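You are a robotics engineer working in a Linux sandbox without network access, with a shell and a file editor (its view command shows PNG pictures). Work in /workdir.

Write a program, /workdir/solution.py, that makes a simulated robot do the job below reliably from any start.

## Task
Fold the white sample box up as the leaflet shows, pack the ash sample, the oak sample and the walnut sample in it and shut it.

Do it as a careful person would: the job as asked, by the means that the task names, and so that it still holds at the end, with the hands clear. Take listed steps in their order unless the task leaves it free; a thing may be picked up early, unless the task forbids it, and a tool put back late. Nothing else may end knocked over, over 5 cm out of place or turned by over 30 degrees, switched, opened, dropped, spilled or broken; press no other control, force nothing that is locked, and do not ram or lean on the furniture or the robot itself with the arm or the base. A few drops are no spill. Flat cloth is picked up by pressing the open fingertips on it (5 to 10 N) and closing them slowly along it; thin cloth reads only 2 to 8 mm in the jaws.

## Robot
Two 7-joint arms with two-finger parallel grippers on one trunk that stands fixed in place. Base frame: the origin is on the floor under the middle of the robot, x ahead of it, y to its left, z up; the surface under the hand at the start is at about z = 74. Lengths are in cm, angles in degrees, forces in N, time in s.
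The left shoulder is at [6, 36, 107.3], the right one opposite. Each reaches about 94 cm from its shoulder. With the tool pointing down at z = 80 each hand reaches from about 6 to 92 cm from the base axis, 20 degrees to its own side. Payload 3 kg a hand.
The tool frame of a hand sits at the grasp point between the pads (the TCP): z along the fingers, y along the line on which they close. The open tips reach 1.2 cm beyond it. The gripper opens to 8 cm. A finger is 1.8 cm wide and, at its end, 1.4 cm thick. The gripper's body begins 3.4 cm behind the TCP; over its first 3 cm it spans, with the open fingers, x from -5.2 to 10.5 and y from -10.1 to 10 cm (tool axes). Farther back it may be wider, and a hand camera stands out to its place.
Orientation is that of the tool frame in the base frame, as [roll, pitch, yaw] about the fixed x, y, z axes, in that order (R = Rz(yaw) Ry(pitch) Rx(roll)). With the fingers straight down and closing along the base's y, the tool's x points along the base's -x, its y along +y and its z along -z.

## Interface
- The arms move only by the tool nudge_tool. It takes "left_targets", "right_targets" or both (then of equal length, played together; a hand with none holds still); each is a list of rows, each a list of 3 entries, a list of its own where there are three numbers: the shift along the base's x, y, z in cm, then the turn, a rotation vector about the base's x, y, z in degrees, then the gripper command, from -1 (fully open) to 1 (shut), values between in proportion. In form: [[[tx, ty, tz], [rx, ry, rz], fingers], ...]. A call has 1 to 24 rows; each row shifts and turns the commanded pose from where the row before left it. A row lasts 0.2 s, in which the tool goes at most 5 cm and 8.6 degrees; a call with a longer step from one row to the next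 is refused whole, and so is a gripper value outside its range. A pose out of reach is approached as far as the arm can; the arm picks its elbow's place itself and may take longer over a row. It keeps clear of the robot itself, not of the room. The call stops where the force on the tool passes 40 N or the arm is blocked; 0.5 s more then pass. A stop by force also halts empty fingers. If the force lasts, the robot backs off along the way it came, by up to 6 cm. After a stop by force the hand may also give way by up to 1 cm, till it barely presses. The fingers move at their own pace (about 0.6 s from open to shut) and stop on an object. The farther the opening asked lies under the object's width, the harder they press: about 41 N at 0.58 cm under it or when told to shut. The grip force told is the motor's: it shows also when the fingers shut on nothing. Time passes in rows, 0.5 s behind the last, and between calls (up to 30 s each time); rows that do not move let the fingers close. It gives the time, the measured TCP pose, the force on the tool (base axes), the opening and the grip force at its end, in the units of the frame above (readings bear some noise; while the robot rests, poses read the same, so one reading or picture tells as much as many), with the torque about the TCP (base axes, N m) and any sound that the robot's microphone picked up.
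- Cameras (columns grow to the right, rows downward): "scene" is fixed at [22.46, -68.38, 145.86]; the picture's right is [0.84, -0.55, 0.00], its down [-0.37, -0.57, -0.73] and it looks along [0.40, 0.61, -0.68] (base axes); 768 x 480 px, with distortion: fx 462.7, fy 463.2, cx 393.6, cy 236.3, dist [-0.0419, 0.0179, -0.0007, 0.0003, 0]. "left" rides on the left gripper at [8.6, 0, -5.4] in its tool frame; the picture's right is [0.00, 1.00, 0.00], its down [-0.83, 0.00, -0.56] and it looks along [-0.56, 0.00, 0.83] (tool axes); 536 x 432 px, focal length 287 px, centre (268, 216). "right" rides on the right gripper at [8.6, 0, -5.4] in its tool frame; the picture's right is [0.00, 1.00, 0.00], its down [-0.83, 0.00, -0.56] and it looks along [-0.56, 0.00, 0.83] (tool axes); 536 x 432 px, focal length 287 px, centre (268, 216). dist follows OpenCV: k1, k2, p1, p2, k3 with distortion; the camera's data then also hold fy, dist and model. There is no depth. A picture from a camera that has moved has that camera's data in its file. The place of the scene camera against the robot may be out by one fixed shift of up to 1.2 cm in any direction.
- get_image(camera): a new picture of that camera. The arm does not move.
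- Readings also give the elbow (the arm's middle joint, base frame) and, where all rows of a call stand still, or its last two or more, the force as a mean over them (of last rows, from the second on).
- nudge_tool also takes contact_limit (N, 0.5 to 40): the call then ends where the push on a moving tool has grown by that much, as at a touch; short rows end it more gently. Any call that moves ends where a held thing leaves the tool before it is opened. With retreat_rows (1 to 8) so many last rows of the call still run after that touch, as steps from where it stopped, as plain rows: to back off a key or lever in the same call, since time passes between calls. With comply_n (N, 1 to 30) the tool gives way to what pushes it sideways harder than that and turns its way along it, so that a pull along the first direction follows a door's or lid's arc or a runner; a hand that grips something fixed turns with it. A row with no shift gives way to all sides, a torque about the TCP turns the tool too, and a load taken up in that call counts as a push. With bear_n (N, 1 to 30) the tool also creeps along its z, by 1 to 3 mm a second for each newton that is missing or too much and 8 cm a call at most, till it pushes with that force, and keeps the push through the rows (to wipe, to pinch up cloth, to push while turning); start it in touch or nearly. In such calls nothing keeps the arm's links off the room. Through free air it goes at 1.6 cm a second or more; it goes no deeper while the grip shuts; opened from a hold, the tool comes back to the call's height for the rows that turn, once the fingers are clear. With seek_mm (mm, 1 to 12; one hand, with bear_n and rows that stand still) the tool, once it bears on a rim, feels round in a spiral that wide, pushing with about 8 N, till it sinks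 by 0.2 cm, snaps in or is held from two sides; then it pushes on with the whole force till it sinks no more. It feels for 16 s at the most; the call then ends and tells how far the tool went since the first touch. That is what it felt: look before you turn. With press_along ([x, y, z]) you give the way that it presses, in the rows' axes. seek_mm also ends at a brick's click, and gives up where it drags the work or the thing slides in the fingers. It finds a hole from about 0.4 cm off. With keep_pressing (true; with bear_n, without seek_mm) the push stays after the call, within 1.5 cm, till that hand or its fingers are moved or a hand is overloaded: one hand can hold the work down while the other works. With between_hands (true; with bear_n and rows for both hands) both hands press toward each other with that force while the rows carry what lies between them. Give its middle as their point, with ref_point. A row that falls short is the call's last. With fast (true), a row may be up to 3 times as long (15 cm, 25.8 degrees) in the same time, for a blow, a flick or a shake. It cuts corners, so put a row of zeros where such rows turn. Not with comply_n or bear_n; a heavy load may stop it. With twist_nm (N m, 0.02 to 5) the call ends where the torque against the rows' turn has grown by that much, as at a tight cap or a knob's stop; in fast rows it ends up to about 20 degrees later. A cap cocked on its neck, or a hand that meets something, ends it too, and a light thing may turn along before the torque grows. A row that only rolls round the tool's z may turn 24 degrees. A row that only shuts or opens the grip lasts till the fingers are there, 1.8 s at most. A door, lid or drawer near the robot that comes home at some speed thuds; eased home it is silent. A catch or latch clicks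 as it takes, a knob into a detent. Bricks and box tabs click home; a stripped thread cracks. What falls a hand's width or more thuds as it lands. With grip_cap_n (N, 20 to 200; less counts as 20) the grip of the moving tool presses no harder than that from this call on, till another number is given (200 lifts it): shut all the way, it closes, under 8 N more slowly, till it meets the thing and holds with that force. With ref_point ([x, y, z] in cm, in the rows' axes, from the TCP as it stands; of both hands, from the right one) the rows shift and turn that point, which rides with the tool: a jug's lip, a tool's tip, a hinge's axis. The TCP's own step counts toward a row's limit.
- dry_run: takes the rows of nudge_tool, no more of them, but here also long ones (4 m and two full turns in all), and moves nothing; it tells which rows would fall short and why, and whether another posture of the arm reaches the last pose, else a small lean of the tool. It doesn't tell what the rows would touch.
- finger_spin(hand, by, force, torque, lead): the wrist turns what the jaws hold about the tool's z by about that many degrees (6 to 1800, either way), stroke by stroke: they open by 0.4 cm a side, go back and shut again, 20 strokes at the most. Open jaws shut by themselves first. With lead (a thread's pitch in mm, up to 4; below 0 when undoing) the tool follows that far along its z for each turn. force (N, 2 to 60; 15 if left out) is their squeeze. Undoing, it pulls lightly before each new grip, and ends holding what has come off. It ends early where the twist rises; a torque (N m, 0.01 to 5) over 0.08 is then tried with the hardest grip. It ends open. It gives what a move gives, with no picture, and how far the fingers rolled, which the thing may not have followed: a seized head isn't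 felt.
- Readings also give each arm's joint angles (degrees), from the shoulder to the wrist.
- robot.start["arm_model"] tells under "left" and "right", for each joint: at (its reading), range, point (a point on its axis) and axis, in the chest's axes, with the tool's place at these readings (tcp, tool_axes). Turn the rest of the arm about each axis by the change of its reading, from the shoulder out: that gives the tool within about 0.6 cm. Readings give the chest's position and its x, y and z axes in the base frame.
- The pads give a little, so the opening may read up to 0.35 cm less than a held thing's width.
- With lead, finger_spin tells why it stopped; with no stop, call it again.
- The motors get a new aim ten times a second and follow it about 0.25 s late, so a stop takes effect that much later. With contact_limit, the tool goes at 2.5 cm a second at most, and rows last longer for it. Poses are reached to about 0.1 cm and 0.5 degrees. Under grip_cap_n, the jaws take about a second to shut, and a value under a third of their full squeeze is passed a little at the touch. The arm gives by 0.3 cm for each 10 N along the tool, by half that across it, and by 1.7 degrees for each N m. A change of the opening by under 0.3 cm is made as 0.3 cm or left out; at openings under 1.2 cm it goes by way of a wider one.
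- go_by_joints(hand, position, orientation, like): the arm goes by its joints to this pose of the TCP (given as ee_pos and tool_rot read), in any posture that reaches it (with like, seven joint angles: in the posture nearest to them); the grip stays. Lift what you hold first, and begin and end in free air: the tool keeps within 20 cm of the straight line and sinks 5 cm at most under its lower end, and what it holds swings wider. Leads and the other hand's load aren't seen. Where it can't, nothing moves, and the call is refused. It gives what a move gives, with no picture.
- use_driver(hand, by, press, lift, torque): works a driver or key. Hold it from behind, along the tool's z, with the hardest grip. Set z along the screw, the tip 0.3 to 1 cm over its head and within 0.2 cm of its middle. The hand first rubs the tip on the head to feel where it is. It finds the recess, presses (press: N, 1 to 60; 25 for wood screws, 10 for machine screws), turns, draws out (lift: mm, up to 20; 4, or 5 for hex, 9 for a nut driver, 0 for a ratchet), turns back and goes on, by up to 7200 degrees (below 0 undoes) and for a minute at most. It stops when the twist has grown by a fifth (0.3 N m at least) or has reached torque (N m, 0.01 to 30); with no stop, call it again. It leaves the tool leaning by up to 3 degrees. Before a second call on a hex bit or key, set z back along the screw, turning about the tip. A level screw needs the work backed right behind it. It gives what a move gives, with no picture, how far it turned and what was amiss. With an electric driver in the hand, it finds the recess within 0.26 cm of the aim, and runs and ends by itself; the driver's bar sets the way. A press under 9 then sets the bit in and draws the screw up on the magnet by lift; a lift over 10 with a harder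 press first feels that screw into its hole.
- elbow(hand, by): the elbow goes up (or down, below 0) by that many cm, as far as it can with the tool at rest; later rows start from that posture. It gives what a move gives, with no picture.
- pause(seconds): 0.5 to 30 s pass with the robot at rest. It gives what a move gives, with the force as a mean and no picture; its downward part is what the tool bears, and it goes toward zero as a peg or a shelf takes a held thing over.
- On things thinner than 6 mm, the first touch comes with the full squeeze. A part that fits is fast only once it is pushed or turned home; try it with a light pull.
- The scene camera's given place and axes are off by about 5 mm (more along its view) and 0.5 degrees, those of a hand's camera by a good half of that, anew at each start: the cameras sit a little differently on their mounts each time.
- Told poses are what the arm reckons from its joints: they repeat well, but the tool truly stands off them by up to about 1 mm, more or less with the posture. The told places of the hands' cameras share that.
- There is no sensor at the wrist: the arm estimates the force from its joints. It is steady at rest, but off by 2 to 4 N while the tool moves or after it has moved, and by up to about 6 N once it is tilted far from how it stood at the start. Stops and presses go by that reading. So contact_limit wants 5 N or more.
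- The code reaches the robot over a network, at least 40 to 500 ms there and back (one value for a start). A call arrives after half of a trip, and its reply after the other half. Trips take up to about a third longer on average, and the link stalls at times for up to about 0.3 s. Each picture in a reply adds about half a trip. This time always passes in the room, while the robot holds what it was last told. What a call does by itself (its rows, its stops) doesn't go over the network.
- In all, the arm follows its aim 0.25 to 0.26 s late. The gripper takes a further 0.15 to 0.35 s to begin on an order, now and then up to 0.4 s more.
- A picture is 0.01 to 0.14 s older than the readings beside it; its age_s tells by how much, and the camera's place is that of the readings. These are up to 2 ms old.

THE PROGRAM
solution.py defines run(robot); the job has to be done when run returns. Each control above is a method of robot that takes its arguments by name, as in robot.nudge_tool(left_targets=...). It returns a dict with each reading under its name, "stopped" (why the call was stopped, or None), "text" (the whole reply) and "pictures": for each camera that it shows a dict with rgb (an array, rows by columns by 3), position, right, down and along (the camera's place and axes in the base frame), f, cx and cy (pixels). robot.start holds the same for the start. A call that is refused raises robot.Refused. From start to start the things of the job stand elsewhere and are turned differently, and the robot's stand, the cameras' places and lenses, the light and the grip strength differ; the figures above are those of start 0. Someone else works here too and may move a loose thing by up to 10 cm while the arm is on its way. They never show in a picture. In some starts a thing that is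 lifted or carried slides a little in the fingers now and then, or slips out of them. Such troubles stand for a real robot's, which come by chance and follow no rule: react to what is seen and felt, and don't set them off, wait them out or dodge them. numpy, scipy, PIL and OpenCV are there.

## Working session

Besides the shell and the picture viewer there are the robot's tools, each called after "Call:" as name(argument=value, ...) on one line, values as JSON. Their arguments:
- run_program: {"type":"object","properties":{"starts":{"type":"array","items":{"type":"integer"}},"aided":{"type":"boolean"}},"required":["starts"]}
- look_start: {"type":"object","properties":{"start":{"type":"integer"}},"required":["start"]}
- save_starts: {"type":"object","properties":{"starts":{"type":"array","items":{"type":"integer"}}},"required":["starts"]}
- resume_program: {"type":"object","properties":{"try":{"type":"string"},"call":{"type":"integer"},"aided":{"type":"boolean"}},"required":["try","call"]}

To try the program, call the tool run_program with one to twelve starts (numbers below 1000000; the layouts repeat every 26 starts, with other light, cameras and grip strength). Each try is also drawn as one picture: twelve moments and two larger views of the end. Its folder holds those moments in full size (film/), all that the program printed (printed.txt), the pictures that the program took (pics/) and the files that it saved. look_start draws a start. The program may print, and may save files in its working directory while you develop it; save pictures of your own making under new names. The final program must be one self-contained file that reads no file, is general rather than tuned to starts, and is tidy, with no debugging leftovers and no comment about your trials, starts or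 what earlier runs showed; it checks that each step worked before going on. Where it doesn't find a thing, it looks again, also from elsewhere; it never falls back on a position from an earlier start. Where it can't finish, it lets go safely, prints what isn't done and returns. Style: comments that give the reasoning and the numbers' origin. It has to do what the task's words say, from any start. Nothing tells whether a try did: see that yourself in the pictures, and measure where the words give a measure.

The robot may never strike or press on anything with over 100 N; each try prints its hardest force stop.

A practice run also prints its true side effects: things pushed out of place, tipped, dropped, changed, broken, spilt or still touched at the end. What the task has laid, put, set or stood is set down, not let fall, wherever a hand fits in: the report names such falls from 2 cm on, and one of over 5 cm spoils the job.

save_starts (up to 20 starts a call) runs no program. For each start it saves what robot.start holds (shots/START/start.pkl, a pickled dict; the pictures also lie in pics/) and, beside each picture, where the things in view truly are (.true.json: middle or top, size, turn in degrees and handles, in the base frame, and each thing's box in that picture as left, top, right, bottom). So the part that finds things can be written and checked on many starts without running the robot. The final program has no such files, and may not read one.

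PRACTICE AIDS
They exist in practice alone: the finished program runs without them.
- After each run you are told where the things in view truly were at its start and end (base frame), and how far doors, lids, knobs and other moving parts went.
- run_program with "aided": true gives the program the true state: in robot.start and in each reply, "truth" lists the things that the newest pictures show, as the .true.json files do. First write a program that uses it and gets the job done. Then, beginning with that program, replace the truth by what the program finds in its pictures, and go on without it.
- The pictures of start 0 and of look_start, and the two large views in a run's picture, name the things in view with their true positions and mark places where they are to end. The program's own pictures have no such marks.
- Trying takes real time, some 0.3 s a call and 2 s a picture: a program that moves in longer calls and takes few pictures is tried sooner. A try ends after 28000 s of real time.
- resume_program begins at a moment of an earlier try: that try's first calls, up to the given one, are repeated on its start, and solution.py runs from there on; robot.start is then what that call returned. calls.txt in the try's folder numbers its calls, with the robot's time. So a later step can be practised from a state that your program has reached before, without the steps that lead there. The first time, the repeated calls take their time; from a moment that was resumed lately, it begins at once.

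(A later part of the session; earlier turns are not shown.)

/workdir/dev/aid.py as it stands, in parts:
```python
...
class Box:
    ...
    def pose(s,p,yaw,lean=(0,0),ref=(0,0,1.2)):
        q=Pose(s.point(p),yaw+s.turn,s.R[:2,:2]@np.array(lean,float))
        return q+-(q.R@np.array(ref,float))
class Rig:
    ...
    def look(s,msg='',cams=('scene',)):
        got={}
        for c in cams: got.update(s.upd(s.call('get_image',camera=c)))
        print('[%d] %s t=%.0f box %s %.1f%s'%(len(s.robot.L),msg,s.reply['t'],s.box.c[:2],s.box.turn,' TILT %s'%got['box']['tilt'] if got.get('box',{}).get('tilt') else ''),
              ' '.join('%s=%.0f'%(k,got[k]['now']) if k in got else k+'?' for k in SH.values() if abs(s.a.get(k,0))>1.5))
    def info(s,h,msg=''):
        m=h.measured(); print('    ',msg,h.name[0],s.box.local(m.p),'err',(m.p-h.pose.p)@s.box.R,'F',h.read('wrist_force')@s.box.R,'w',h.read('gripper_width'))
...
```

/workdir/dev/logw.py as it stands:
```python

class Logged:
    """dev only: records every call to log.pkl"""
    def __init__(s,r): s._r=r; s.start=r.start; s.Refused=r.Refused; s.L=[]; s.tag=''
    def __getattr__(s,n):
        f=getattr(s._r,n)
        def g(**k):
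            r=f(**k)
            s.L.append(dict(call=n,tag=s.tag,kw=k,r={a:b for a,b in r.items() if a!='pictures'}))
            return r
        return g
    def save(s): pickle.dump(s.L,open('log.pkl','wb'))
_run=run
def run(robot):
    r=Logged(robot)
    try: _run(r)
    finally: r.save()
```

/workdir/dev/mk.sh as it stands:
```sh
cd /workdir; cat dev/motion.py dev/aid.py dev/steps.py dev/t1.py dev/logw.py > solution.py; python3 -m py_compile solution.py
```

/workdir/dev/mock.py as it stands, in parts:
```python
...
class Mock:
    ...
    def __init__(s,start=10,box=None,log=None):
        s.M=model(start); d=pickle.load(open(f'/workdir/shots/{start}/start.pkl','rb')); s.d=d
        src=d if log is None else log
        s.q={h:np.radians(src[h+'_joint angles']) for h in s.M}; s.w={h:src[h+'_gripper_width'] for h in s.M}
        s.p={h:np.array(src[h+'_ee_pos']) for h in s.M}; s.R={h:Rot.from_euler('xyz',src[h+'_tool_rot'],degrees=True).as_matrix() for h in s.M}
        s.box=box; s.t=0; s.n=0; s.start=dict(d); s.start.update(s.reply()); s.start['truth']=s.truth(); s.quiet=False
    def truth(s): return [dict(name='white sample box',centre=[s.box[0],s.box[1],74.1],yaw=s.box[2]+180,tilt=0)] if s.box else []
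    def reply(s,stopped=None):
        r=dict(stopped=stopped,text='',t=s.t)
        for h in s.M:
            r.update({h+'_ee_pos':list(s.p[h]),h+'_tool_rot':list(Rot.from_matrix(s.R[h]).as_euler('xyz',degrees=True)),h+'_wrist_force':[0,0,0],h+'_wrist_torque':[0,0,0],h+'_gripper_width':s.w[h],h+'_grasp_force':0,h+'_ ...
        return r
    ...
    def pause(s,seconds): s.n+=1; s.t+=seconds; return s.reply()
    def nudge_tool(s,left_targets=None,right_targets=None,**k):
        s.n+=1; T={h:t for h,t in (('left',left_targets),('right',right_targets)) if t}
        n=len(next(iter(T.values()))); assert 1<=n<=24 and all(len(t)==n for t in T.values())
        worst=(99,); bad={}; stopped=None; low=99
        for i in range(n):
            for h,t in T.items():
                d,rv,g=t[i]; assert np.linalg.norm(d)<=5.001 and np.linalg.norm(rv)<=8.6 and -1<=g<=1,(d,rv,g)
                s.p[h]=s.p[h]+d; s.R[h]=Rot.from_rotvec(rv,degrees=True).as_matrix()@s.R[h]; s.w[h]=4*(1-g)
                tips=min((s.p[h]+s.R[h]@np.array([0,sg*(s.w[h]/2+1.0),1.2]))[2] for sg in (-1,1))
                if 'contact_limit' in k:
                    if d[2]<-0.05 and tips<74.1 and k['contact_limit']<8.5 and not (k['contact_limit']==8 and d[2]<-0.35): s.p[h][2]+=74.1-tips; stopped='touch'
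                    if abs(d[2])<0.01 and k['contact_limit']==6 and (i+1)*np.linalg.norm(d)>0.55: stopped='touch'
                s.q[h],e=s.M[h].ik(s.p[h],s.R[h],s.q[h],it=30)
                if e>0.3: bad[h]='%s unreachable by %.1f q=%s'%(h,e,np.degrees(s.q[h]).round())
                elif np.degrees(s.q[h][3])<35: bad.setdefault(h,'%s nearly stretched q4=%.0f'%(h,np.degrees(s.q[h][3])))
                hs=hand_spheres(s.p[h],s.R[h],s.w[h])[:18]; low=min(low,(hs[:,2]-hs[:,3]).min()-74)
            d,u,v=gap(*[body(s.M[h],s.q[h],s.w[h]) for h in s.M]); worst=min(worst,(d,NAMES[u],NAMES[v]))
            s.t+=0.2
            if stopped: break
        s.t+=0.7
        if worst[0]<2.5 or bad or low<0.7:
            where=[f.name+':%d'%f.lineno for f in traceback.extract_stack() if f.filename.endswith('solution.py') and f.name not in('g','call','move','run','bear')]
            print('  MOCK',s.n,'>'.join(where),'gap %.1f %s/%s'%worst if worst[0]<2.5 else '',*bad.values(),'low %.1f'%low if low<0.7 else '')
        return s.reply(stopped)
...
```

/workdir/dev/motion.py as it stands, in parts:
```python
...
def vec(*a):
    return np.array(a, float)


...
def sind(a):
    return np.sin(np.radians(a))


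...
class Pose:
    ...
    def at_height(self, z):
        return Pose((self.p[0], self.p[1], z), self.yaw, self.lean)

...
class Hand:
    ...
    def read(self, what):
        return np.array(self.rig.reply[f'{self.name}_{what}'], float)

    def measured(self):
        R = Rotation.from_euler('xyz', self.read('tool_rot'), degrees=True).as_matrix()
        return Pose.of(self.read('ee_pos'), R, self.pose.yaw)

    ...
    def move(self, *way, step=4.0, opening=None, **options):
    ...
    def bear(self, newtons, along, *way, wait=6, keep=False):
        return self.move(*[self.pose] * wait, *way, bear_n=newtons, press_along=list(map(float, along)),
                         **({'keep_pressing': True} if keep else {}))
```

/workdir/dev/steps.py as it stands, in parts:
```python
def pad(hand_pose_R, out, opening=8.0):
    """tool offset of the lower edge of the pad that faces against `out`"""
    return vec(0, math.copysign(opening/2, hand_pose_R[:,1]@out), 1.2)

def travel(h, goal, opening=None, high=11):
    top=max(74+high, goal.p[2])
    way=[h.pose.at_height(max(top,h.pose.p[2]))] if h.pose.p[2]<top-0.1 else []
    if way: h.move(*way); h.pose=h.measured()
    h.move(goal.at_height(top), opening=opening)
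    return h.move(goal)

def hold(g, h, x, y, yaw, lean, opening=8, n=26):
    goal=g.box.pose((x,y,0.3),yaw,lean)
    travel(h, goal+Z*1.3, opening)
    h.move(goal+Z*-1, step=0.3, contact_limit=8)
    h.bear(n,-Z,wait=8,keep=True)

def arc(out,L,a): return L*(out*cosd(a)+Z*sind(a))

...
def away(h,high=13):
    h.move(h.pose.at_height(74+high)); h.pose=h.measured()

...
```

```bash
cd /workdir
python3 - <<'E'
s=open('dev/steps.py').read()
s+='''
def prise2(g,h,start,o,L,push,high,rows=14,over=False):
    h.move(start+Z*0.7); h.pose=h.measured()
    h.move(start+Z*-0.8,step=0.15,contact_limit=5); idle=h.read('wrist_force')@o
    h.move(h.pose+o*-2.4,step=0.1,contact_limit=6)
    p=h.pose
    h.bear(push,-o,*[p+(Z*z-o*(L-math.sqrt(L*L-z*z))) for z in high*np.linspace(0,1,rows+1)[1:]**1.2],wait=6)
    felt=h.read('wrist_force')@o-idle; g.info(h,'prise %.1f'%felt); g.look('',('scene',h.name))
    return felt>push*0.4

def raise_edge(g,h,hinge,out,L,yaw,lean,goal,tilt=2.5,opening=8,wait=12):
    b=g.box; o=b.R@out
    lean=np.array(lean,float)+tilt*out[:2]
    R=b.pose((0,0,0),yaw,lean).R
    ref=pad(R,o) if opening else vec(-math.copysign(0.9,R[:,0]@o),0,1.2)
    P=lambda p: b.pose(p,yaw,lean,ref)
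    def E(a,off=0.0):
        if a<=90: return P(hinge+Z*(0.15-0.9)+arc(out,L,a)+out*(0.15*sind(a)+off))
        return P(hinge+Z*0.15+arc(out,L-0.9,a)+arc(out,0.15+off,a-90))
    S=lambda: P(hinge+out*(L+0.6))
    travel(h,S()+Z*0.7,opening)
    if tilt<5:
        prise2(g,h,S(),o,L,15,L*0.42); h.move(S().at_height(h.pose.p[2]))
    for k in range(2):
        if prise2(g,h,S(),o,L,11,L*0.62): break
        h.move(S().at_height(h.pose.p[2]))
    else: raise RuntimeError
    h.move(*[E(a,-0.1) for a in np.linspace(55,goal,12)],step=0.7,contact_limit=20)
    g.info(h,'over'); g.pause(wait); g.look('held',('scene',h.name))
    h.move(*[E(a,0.6) for a in np.linspace(goal,goal*0.55,6)],step=1.5); away(h); g.look('rest',('scene',h.name))

def lid_flaps(g):
    L,R=g.left,g.right
    travel(R,g.box.pose((8,-34,12),90,(0,-20)))
    hold(g,L,0,-15.8,-90,(0,12),opening=6,n=24)
    raise_edge(g,R,vec(8.68,-25,0),X,4.2,90,(0,-17),157)
    raise_edge(g,R,vec(-8.68,-25,0),-X,4.2,90,(0,-15),157,tilt=10)
    raise_edge(g,R,vec(0,-29.85,0),-Y,4.25,90,(0,0),168,tilt=1,opening=0)
'''
open('dev/steps.py','w').write(s)
E
cat > dev/t1.py <<'E'
def run(robot):
    g=Rig(robot,(0,90)); g.look('start'); L,R=g.left,g.right
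    away(L,14); lid_flaps(g)
E
sh dev/mk.sh; sed -i "s/h+'_wrist_force':\[0,0,0\]/h+'_wrist_force':s.F[h]/; s/s.box=box; s.t=0/s.F={h:[0,0,0] for h in s.M}; s.box=box; s.t=0/; s/^        worst=(99,); bad={}/        for h in T: s.F[h]=list(-k['bear_n']*np.array(k['press_along'])) if 'bear_n' in k else [0,0,0]\n        worst=(99,); bad={}/" dev/mock.py; python3 dev/mock.py 49.3,-4.9,-2 030
```

```text
  MOCK 24 lid_flaps:347>raise_edge:339 gap 2.4 block/block 
  MOCK 63 lid_flaps:349>raise_edge:339 gap 2.3 block/block 
  MOCK 67 lid_flaps:349>raise_edge:341 gap 2.5 block/block 
mock done 70 calls 124 s
```

```bash
cd /workdir; ls; ls dev
```

```text
__pycache__
dev
pics
runs
shots
solution.py
start0
v
aid.py
base0.py
base1.py
both.py
geo.py
kin.py
logw.py
mk.sh
mock.py
mont.py
motion.py
rect.py
showlog.py
steps.py
t1.py
top.py
top2.py
```

```bash
cd /workdir; cat dev/motion.py dev/aid.py dev/t1.py dev/mk.sh dev/logw.py
```

```text
import math
import numpy as np
import cv2
from scipy.spatial.transform import Rotation

X, Y, Z = np.eye(3)
DOWN = np.diag([-1.0, 1.0, -1.0])


def vec(*a):
    return np.array(a, float)


def unit(v):
    return np.asarray(v, float) / np.linalg.norm(v)


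def sind(a):
    return np.sin(np.radians(a))


def cosd(a):
    return np.cos(np.radians(a))


def rot(axis, degrees):
    return cv2.Rodrigues(unit(axis) * math.radians(degrees))[0]


class Pose:
    """A tool pose: place, turn about the upright, and the lean of the hand's body (degrees toward x and y)."""

    def __init__(self, p, yaw=0.0, lean=(0, 0)):
        self.p, self.yaw, self.lean = np.array(p, float), float(yaw), np.array(lean, float)[:2]

    @property
    def R(self):
        swing = cv2.Rodrigues(np.radians(vec(-self.lean[1], self.lean[0], 0)))[0]
        return swing @ rot(Z, self.yaw) @ DOWN

    def __add__(self, shift):
        return Pose(self.p + shift, self.yaw, self.lean)

    def at_height(self, z):
        return Pose((self.p[0], self.p[1], z), self.yaw, self.lean)

    def toward(self, other, k):
        return Pose(self.p + k * (other.p - self.p), self.yaw + k * (other.yaw - self.yaw),
                    self.lean + k * (other.lean - self.lean))

    @staticmethod
    def of(p, R, near_yaw):
        up = -R[:, 2]
        flat = math.hypot(up[0], up[1])
        lean = up[:2] * math.degrees(math.atan2(flat, up[2])) / max(flat, 1e-9)
        twist = Pose(p, 0, lean).R.T @ R
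        yaw = -math.degrees(math.atan2(twist[1, 0], twist[0, 0]))
        return Pose(p, near_yaw + (yaw - near_yaw + 180) % 360 - 180, lean)


class Hand:
    def __init__(self, rig, name, near_yaw=0):
        self.rig, self.name = rig, name
        self.pose = Pose((0, 0, 0), near_yaw)
        self.pose = self.measured()
        self.opening = self.read('gripper_width')
        if self.opening < 0.2: self.opening = 0

    def read(self, what):
        return np.array(self.rig.reply[f'{self.name}_{what}'], float)

    def measured(self):
        R = Rotation.from_euler('xyz', self.read('tool_rot'), degrees=True).as_matrix()
        return Pose.of(self.read('ee_pos'), R, self.pose.yaw)

    def rows(self, way, step, grip):
        rows, here = [], self.pose
        for goal in way:
            swing = math.hypot(goal.yaw - here.yaw, np.linalg.norm(goal.lean - here.lean))
            n = max(1, math.ceil(max(np.linalg.norm(goal.p - here.p) / step, swing / 7.5) - 1e-9))
            stops = [here.toward(goal, i / n) for i in range(n + 1)]
            for a, b in zip(stops, stops[1:]):
                turn = Rotation.from_matrix(b.R @ a.R.T).as_rotvec(degrees=True)
                rows.append([(b.p - a.p).tolist(), turn.tolist(), grip])
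            here = goal
        return rows

    def move(self, *way, step=4.0, opening=None, **options):
        if opening is not None:
            self.opening = opening
        way = way or (self.pose,)
        rows = self.rows(way, step, float(np.clip(1 - self.opening / 4, -1, 1)))
        free = True
        for i in range(0, len(rows), 24):
            reply = self.rig.call('nudge_tool', **{self.name + '_targets': rows[i:i + 24]}, **options)
            free = not reply['stopped'] and 'short by' not in reply['text']
            if not free:
                break
        self.pose = way[-1]
        if not free or 'bear_n' in options:
            self.pose = self.measured()
        return free

    def bear(self, newtons, along, *way, wait=6, keep=False):
        return self.move(*[self.pose] * wait, *way, bear_n=newtons, press_along=list(map(float, along)),
                         **({'keep_pressing': True} if keep else {}))

import pickle
np.set_printoptions(suppress=True, linewidth=200, precision=2)
SH={'left side':'LS','right side':'RS','left front ear':'LFE','right front ear':'RFE','left back ear':'LBE','right back ear':'RBE','front wall':'FW','wall top':'WT','inner wall':'IW','back wall':'BW','lid':'LID','left lid wing':'LW','right lid wing':'RW','lid flap':'FL'}
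PIV={'LS':(9.15,0),'RS':(-9.15,0),'FW':(0,8.66),'BW':(0,-8.66)}
class Box:
    def __init__(s,x=0,y=0,turn=0,z=74.0): s.c=vec(x,y,z); s.turn=turn
    @property
    def R(s): return rot(Z,s.turn)
    def point(s,p): return s.c+s.R@np.asarray(p,float)
    def local(s,p): return (np.asarray(p,float)-s.c)@s.R
    def pose(s,p,yaw,lean=(0,0),ref=(0,0,1.2)):
        q=Pose(s.point(p),yaw+s.turn,s.R[:2,:2]@np.array(lean,float))
        return q+-(q.R@np.array(ref,float))
class Rig:
    def __init__(s,robot,yaws=(0,0)):
        s.robot=robot; s.reply=robot.start; s.T={}; s.box=Box(); s.a={}
        s.left=Hand(s,'left',yaws[0]); s.right=Hand(s,'right',yaws[1]); s.upd(robot.start)
    def call(s,name,**kw):
        r=getattr(s.robot,name)(**kw)
        if name=='get_image': return r
        s.reply=r
        ex=' | '.join(l for l in s.reply['text'].split('\n') if l.strip() and not l.startswith(('t:','left_','right_','chest')) and 'joints allow' not in l and not l.startswith('stops so far') and 'as was asked' not in l and name!='get_image')
        if ex: print('   !',len(s.robot.L),ex[:170])
        return s.reply
    def upd(s,r):
        got={}
        for t in r.get('truth',[]) or []:
            n=t['name'].replace('white sample box','').strip() or 'box'; got[SH.get(n,n)]=t
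        s.T.update(got)
        if 'box' in got:
            c=vec(*got['box']['centre']); th=(got['box']['yaw']-180+180)%360-180
            k=[n for n in PIV if n in got]
            if len(k)>=3:
                P=np.array([PIV[n] for n in k]); Q=np.array([got[n]['pivot'][:2] for n in k])
                H=(P-P.mean(0)).T@(Q-Q.mean(0)); th=math.degrees(math.atan2(H[0,1]-H[1,0],H[0,0]+H[1,1]))
                c[:2]=Q.mean(0)-rot(Z,th)[:2,:2]@P.mean(0)
            s.box.c[:2]=c[:2]; s.box.turn=th
        s.a.update({k:got[k]['now'] for k in SH.values() if k in got})
        return got
    def look(s,msg='',cams=('scene',)):
        got={}
        for c in cams: got.update(s.upd(s.call('get_image',camera=c)))
        print('[%d] %s t=%.0f box %s %.1f%s'%(len(s.robot.L),msg,s.reply['t'],s.box.c[:2],s.box.turn,' TILT %s'%got['box']['tilt'] if got.get('box',{}).get('tilt') else ''),
              ' '.join('%s=%.0f'%(k,got[k]['now']) if k in got else k+'?' for k in SH.values() if abs(s.a.get(k,0))>1.5))
    def info(s,h,msg=''):
        m=h.measured(); print('    ',msg,h.name[0],s.box.local(m.p),'err',(m.p-h.pose.p)@s.box.R,'F',h.read('wrist_force')@s.box.R,'w',h.read('gripper_width'))
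    def pause(s,t): s.call('pause',seconds=t)
def run(robot):
    g=Rig(robot,(0,90)); g.look('start'); L,R=g.left,g.right
    away(L,14); lid_flaps(g)
cd /workdir; cat dev/motion.py dev/aid.py dev/steps.py dev/t1.py dev/logw.py > solution.py; python3 -m py_compile solution.py

class Logged:
    """dev only: records every call to log.pkl"""
    def __init__(s,r): s._r=r; s.start=r.start; s.Refused=r.Refused; s.L=[]; s.tag=''
    def __getattr__(s,n):
        f=getattr(s._r,n)
        def g(**k):
            r=f(**k)
            s.L.append(dict(call=n,tag=s.tag,kw=k,r={a:b for a,b in r.items() if a!='pictures'}))
            return r
        return g
    def save(s): pickle.dump(s.L,open('log.pkl','wb'))
_run=run
def run(robot):
    r=Logged(robot)
    try: _run(r)
    finally: r.save()
```

```bash
cd /workdir; cat dev/steps.py
```

```text
def pad(hand_pose_R, out, opening=8.0):
    """tool offset of the lower edge of the pad that faces against `out`"""
    return vec(0, math.copysign(opening/2, hand_pose_R[:,1]@out), 1.2)

def travel(h, goal, opening=None, high=11):
    top=max(74+high, goal.p[2])
    way=[h.pose.at_height(max(top,h.pose.p[2]))] if h.pose.p[2]<top-0.1 else []
    if way: h.move(*way); h.pose=h.measured()
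    h.move(goal.at_height(top), opening=opening)
    return h.move(goal)

def hold(g, h, x, y, yaw, lean, opening=8, n=26):
    goal=g.box.pose((x,y,0.3),yaw,lean)
    travel(h, goal+Z*1.3, opening)
    h.move(goal+Z*-1, step=0.3, contact_limit=8)
    h.bear(n,-Z,wait=8,keep=True)

def arc(out,L,a): return L*(out*cosd(a)+Z*sind(a))

def lift_edge(g,h,hinge,out,L,yaw,lean,upto,first=24,over=False):
    """hinge, out in box frame"""
    b=g.box; o=b.R@out
    lean=np.array(lean,float)+(12 if over else 2.5)*out[:2]
    ref=pad(b.pose((0,0,0),yaw,lean).R,o)
    P=lambda p: b.pose(p,yaw,lean,ref)
    edge=hinge+out*L
    travel(h,P(edge+out*0.6+Z*1.2),8)
    if over:
        h.move(P(edge+out*0.6-Z*0.9),step=0.5,contact_limit=8); a0=0
    else:
        h.move(P(edge+out*0.6-Z*0.8),step=0.2,contact_limit=5); p0=h.pose
        h.move(h.pose+o*-1.5,step=0.1,contact_limit=6); p=h.pose
        h.bear(14,-o,*[p+(arc(o,L,a)-o*L) for a in np.linspace(0,first,6)[1:]])
        h.move(h.pose+o*(0.8+L*(1-cosd(first))),p0+Z*0.15); a0=8
    h.move(h.pose+o*-2,step=0.2,contact_limit=6); p=h.pose
    h.bear(10,-o,*[p+(arc(o,L,a)-arc(o,L,a0)) for a in np.linspace(a0,50,8)[1:]],wait=4)
    g.info(h,'stage2')
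    E=lambda a,off: P(hinge+Z*(0.15-0.8)+arc(out,L,a)+out*(0.15*sind(a)+off))
    h.move(*[E(a,-0.2) for a in np.linspace(55,upto,3)],step=0.7)
    h.move(*[E(a,0.8) for a in np.linspace(upto,upto*0.45,4)],step=1.5)

def overfold(g,h,hinge,out,L,yaw,lean,rest,goal,wait=12,opening=8):
    b=g.box; o=b.R@out
    ref=pad(b.pose((0,0,0),yaw,lean).R,o,opening) if opening else None
    if ref is None:
        ref=vec(math.copysign(0.9,-b.pose((0,0,0),yaw,lean).R[:,0]@o),0,1.2)
    P=lambda p: b.pose(p,yaw,lean,ref)
    def E(a,off=0.0):
        if a<=90: return P(hinge+Z*(0.15-0.9)+arc(out,L,a)+out*(0.15*sind(a)+off))
        return P(hinge+Z*0.15+arc(out,L-0.9,a)+arc(out,0.15+off,a-90))
    travel(h,E(rest,1.0),opening)
    h.move(*[E(a) for a in np.linspace(rest,goal,12)],step=0.7)
    g.info(h,'over'); g.pause(wait); g.look('held')
    h.move(*[E(a,0.6) for a in np.linspace(goal,goal*0.55,6)],step=1.5)

def ear(g,h,sx,sy,goal=150,wait=4):
    b=g.box
    def E(f,off=0.0):
        d=vec(-sx*sind(f),sy*cosd(f),0); m=vec(sx*cosd(f),sy*sind(f),0)
        early=np.clip((105-f)/30,0,1)
        tip=vec(sx*9.25,sy*8.32,1.0+(1-early)*0.6)+d*4.2+m*(0.15+off+0.9*abs(cosd(f))+1.4*abs(sind(f)))
        return b.pose(tip,0,m[:2]*early*(8+9*abs(sind(f))))
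    travel(h,E(0,1.5),0)
    h.move(*[E(f) for f in np.linspace(0,goal,11)],step=1.3,contact_limit=15); g.info(h,'ear'); g.look('ear held',('scene',h.name)); g.pause(wait)
    h.move(*[E(f,0.5) for f in np.linspace(goal,105,4)],step=1.5)

def away(h,high=13):
    h.move(h.pose.at_height(74+high)); h.pose=h.measured()

def shove(g,h,at,out,goals,yaw,opening=0):
    half=(1.4 if abs(out[0]) else 0.9)
    P=lambda b,off: b.pose(at+out*(half+off),yaw)
    travel(h,P(g.box,1.2)+Z*1.0,opening,high=6)
    if h.move(P(g.box,1.2)+Z*-0.3,step=0.2,contact_limit=5): z=g.tipz
    else: z=g.tipz=h.pose.p[2]
    h.move(h.pose.at_height(z+0.03))
    h.move(*[P(b,0).at_height(z+0.03) for b in [g.box]+goals],step=0.6,contact_limit=12); g.info(h,'shoved')
    h.move(P(goals[-1],0.8).at_height(z+0.3)); away(h,9)

def swung(b,pivot,by):
    p=b.point((0,pivot,0)); c=p+rot(Z,by)@(b.c-p)
    return Box(c[0],c[1],b.turn+by)

def place(g,x,y):
    g.tipz=75.3; b=g.box
    for k in range(8):
        err=[x-b.point((0,v,0))[0] for v in (6,-26)]
        if max(map(abs,err))>1.0:
            i=int(abs(err[1])>abs(err[0])); v,piv=((6,-26),(-26,6))[i]; s=-np.sign(err[i])
            want=math.degrees(math.asin(np.clip((b.point((0,piv,0))[0]-x)/(v-piv),-0.8,0.8)))
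            by=want-b.turn
            h,yaw=((g.left,-90),(g.right,90))[i]
            shove(g,h,vec(s*(14.1,12.9)[i],v,0),s*X,[swung(b,piv,by*k) for k in np.linspace(0,1,7)[1:]],yaw)
            if i==0: h.move(Pose((50,30,90),-90))
        elif abs(y-b.c[1])>1.5:
            d=y-b.c[1]
            if d>0: shove(g,g.right,vec(0,-34.1,0),-Y,[Box(x,y,0)],90,8)
            else: shove(g,g.left,vec(0,19.15,0),Y,[Box(x,y,0)],-90,8)
        else: break
        g.look('shoved')

def sides(g):
    L,R=g.left,g.right
    travel(R,g.box.pose((8,-12,12),90,(0,-20)))
    hold(g,L,0,4.5,-90,(0,15))
    lift_edge(g,R,vec(9.15,-4.5,0),X,4.95,90,(0,-20),68); g.look('far up')
    lift_edge(g,R,vec(-9.15,-4.5,0),-X,4.95,90,(0,-15),68,over=True); g.look('near up')
    away(R)
    hold(g,L,0,16.6,-90,(0,15),n=20)
    for sx,k in ((1,'LS'),(-1,'RS')):
        overfold(g,R,vec(sx*9.15,3,0),sx*X,4.95,90,(0,-15),34,143); away(R); g.look('over')

def ears(g):
    L,R=g.left,g.right
    for sx in (1,-1): ear(g,R,sx,-1); away(R); g.look('back ear')
    away(L)
    hold(g,R,0,-19,90,(0,-10),n=18)
    for sx in (1,-1): ear(g,L,sx,1); away(L); g.look('front ear')

def pinch(g,h,x,y,yaw,lean,z=2.6,opening=4):
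    goal=g.box.pose((x,y,z),yaw,lean)
    travel(h,goal,opening)
    h.move(opening=0); h.move(goal+Z*-0.15); g.info(h,'pinch')

def prise(g,h,start,o,L,push,high):
    """start: pose with the pad 0.6 off the edge at table level"""
    h.move(start+Z*0.7); h.pose=h.measured()
    h.move(start+Z*-0.8,step=0.15,contact_limit=5); idle=h.read('wrist_force')@o
    h.move(h.pose+o*-2.4,step=0.1,contact_limit=6)
    h.bear(push,-o,wait=5); p=h.pose
    h.bear(push,-o,*[p+(Z*z-o*(L-math.sqrt(L*L-z*z))) for z in high*np.linspace(0,1,22)[1:]**1.2],wait=1)
    felt=h.read('wrist_force')@o-idle; g.info(h,'prise %.1f'%felt); g.look('',('scene',h.name))
    return felt>push*0.45

def front_up(g,h,x=-1,first=True):
    b=g.box; o=b.R@Y
    P=lambda y,z: b.pose((x,y,z),0,(0,2.5),(0,4,1.2))
    travel(h,P(19.5,0.7),8)
    if first: prise(g,h,P(19.5,0),o,5.3,15,4.0); h.move(P(19.5,3),step=1); g.look('set',('scene','left'))
    if not prise(g,h,P(19.5,0),o,8,9,4.0): raise RuntimeError
    E=lambda a,off=0: P(8.66+9.6*cosd(a)+off,9.6*sind(a)-0.9)
    h.move(*[E(a) for a in np.linspace(38,82,6)],step=0.6,contact_limit=18); g.info(h,'up'); g.look('',('scene','left'))
    g.pause(6)
    h.move(*[E(a,0.8) for a in np.linspace(80,35,5)],step=1.5); away(h,13); g.look('free',('scene','left'))
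    if g.a['FW']<10: raise RuntimeError

def roll(g,h,x=0,w=5.3,rest=42):
    b=g.box
    P=lambda y,z: b.pose((x,y,z),0,(0,0),(0,-w/2-1.4,1.2))
    E=lambda a,off=0: P(8.66+10.2*cosd(a)+off,10.2*sind(a)-1.2)
    travel(h,E(rest,2.0),w,high=13)
    h.move(*[E(a) for a in np.linspace(rest,88,7)],step=1.0,contact_limit=15); g.info(h,'up'); g.look('',('scene','left'))
    for y,z in ((7.0,8.4),(5.5,7.0),(4.3,5.4),(4.3,3.8),(4.3,2.3)):
        h.move(P(y,z),step=0.7,contact_limit=25); g.info(h,'over'); g.look('',('scene','left'))
    for o in (4,3,2):
        h.move(opening=o); g.info(h,'close'); g.look('',('scene','left'))

def prise2(g,h,start,o,L,push,high,rows=14,over=False):
    h.move(start+Z*0.7); h.pose=h.measured()
    h.move(start+Z*-0.8,step=0.15,contact_limit=5); idle=h.read('wrist_force')@o
    h.move(h.pose+o*-2.4,step=0.1,contact_limit=6)
    p=h.pose
    h.bear(push,-o,*[p+(Z*z-o*(L-math.sqrt(L*L-z*z))) for z in high*np.linspace(0,1,rows+1)[1:]**1.2],wait=6)
    felt=h.read('wrist_force')@o-idle; g.info(h,'prise %.1f'%felt); g.look('',('scene',h.name))
    return felt>push*0.4

def raise_edge(g,h,hinge,out,L,yaw,lean,goal,tilt=2.5,opening=8,wait=12):
    b=g.box; o=b.R@out
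    lean=np.array(lean,float)+tilt*out[:2]
    R=b.pose((0,0,0),yaw,lean).R
    ref=pad(R,o) if opening else vec(-math.copysign(0.9,R[:,0]@o),0,1.2)
    P=lambda p: b.pose(p,yaw,lean,ref)
    def E(a,off=0.0):
        if a<=90: return P(hinge+Z*(0.15-0.9)+arc(out,L,a)+out*(0.15*sind(a)+off))
        return P(hinge+Z*0.15+arc(out,L-0.9,a)+arc(out,0.15+off,a-90))
    S=lambda: P(hinge+out*(L+0.6))
    travel(h,S()+Z*0.7,opening)
    if tilt<5:
        prise2(g,h,S(),o,L,15,L*0.42); h.move(S().at_height(h.pose.p[2]))
    for k in range(2):
        if prise2(g,h,S(),o,L,11,L*0.62): break
        h.move(S().at_height(h.pose.p[2]))
    else: raise RuntimeError
    h.move(*[E(a,-0.1) for a in np.linspace(55,goal,12)],step=0.7,contact_limit=20)
    g.info(h,'over'); g.pause(wait); g.look('held',('scene',h.name))
    h.move(*[E(a,0.6) for a in np.linspace(goal,goal*0.55,6)],step=1.5); away(h); g.look('rest',('scene',h.name))

def lid_flaps(g):
    L,R=g.left,g.right
    travel(R,g.box.pose((8,-34,12),90,(0,-20)))
    hold(g,L,0,-15.8,-90,(0,12),opening=6,n=24)
    raise_edge(g,R,vec(8.68,-25,0),X,4.2,90,(0,-17),157)
    raise_edge(g,R,vec(-8.68,-25,0),-X,4.2,90,(0,-15),157,tilt=10)
    raise_edge(g,R,vec(0,-29.85,0),-Y,4.25,90,(0,0),168,tilt=1,opening=0)
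```

Call:
resume_program(try="030_start10", call=201, aided=true)

```text
start 10: the program crashed; ended at 358 s after 31 calls; force stops 0; side effects: sample box lid is still touched; picture: runs/031_start10/film.png
truly, at the start (base frame, cm): white sample box middle [52.4, -2.3, 74.1], turned 164.0 degrees; ash sample middle [82.0, 19.7, 74.8], turned 18.0 degrees; white sample box inside top [52.3, -2.4, 74.3], turned 164.0 degrees; oak sample middle [59.0, 27.0, 74.8], turned -86.0 degrees; walnut sample middle [70.5, 22.2, 74.8], turned -104.0 degrees; white sample box back wall middle [49.3, -12.9, 74.1], turned to -0.0 degrees (shut 90.0, open 0.0); white sample box right back ear middle [38.2, -9.7, 74.1], turned to 0.0 degrees (shut 90.0, open 0.0); white sample box right side middle [41.2, 1.0, 74.1], turned to -0.0 degrees (shut 90.0, open 0.0); white sample box left back ear middle [60.4, -16.1, 74.1], turned to 0.0 degrees (shut 90.0, open 0.0); white sample box left side middle [63.5, -5.5, 74.1], turned to 0.0 degrees (shut 90.0, open 0.0); white sample box lid middle [46.3, -23.1, 74.1], turned to -0.0 degrees (shut 90.0, open 0.0); white sample box front wall middle [55.5, 8.4, 74.1], turned to -0.0 degrees (shut 90.0, open 0.0); white sample box right lid wing middle [36.1, -20.5, 74.1], turned to 0.0 degrees (shut 90.0, open 0.0); white sample box right front ear middle [44.4, 11.8, 74.1], turned to -0.0 degrees (shut 90.0, open 0.0); white sample box wall top middle [56.3, 11.1, 74.1], turned to -0.0 degrees (shut 90.0, open 0.0); white sample box left lid wing middle [56.4, -26.4, 74.1], turned to 0.0 degrees (shut 90.0, open 0.0)
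truly, at the end (base frame, cm): white sample box middle [49.7, -5.2, 74.2], turned 176.0 degrees; ash sample middle [82.0, 19.7, 74.8], turned 18.0 degrees; white sample box inside top [49.7, -5.4, 74.3], turned 176.0 degrees; oak sample middle [59.0, 27.0, 74.8], turned -86.0 degrees; walnut sample middle [70.5, 22.2, 74.8], turned -104.0 degrees; white sample box back wall middle [48.9, -16.3, 74.1], turned to -0.1 degrees (shut 90.0, open 0.0); white sample box left lid wing middle [58.6, -28.0, 74.2], turned to 0.5 degrees (shut 90.0, open 0.0); white sample box lid middle [48.1, -26.9, 74.1], turned to 0.1 degrees (shut 90.0, open 0.0); white sample box left back ear middle [55.5, -14.1, 76.7], turned to 86.6 degrees (shut 90.0, open 0.0); white sample box right back ear middle [42.6, -13.2, 76.7], turned to 85.0 degrees (shut 90.0, open 0.0); white sample box lid flap middle [47.3, -37.0, 74.2], turned to 0.1 degrees (shut 90.0, open 0.0); white sample box right lid wing middle [37.5, -26.4, 74.2], turned to 0.4 degrees (shut 90.0, open 0.0); white sample box left side middle [58.9, -5.9, 76.6], turned to 88.7 degrees (shut 90.0, open 0.0); white sample box right side middle [40.6, -4.5, 76.6], turned to 88.7 degrees (shut 90.0, open 0.0); white sample box inner wall middle [50.3, 2.8, 76.8], turned to 99.7 degrees (shut 90.0, open 0.0); white sample box wall top middle [50.4, 3.1, 79.1], turned to 79.3 degrees (shut 90.0, open 0.0)
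truly, parts that move: white sample box back wall turns from 90 (shut) to 0 (open) degrees: -0 at the start, -2.1 to -0 on the way, -0.1 at the end; white sample box right back ear turns from 90 (shut) to 0 (open) degrees: 0 at the start, 0 to 85.5 on the way, 85 at the end; white sample box right side turns from 90 (shut) to 0 (open) degrees: -0 at the start, -0 to 90 on the way, 88.7 at the end; white sample box left back ear turns from 90 (shut) to 0 (open) degrees: 0 at the start, 0 to 87.1 on the way, 86.6 at the end; white sample box left side turns from 90 (shut) to 0 (open) degrees: 0 at the start, 0 to 90.4 on the way, 88.7 at the end; white sample box lid turns from 90 (shut) to 0 (open) degrees: -0 at the start, -0.9 to 0.1 on the way, 0.1 at the end; white sample box front wall turns from 90 (shut) to 0 (open) degrees: -0 at the start, -0 to 90.5 on the way, 89.5 at the end; white sample box right lid wing turns from 90 (shut) to 0 (open) degrees: 0 at the start, 0 to 0.4 on the way, 0.4 at the end
[1] start t=310 box [49.35 -4.85] -1.6 LS=89 RS=89 RFE=90 LBE=87 RBE=85 FW=90 WT=79 IW=100
     prise 0.7 r [  5.85 -25.39   3.41] err [0. 0. 0.] F [-0.7  -0.02  2.4 ] w 7.95
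[16]  t=336 box [49.48 -5.05] -2.9 LS=89 RS=89 RFE? LBE=87 RBE=85 FW=90 WT=79 IW=100
     prise 0.1 r [  5.47 -25.53   4.26] err [0. 0. 0.] F [-1.58  1.52  1.3 ] w 7.95
[23]  t=345 box [49.61 -5.15] -3.4 LS=89 RS=89 RFE? LBE=87 RBE=85 FW? WT=79 IW=100
     prise 2.1 r [  5.36 -25.48   4.26] err [0. 0. 0.] F [-0.79 -0.25  1.7 ] w 7.95
[30]  t=357 box [49.75 -5.19] -4.4 LS=89 RS=89 RFE? LBE=87 RBE=85 FW? WT=79 IW=100
Traceback (most recent call last):
  File "solution.py", line 368, in run
    try: _run(r)
         ~~~~^^^
  File "solution.py", line 352, in run
    away(L,14); lid_flaps(g)
                ~~~~~~~~~^^^
  File "solution.py", line 347, in lid_flaps
    raise_edge(g,R,vec(8.68,-25,0),X,4.2,90,(0,-17),157)
    ~~~~~~~~~~^^^^^^^^^^^^^^^^^^^^^^^^^^^^^^^^^^^^^^^^^^
  File "solution.py", line 338, in raise_edge
    else: raise RuntimeError
          ^^^^^^^^^^^^^^^^^^
RuntimeError
```

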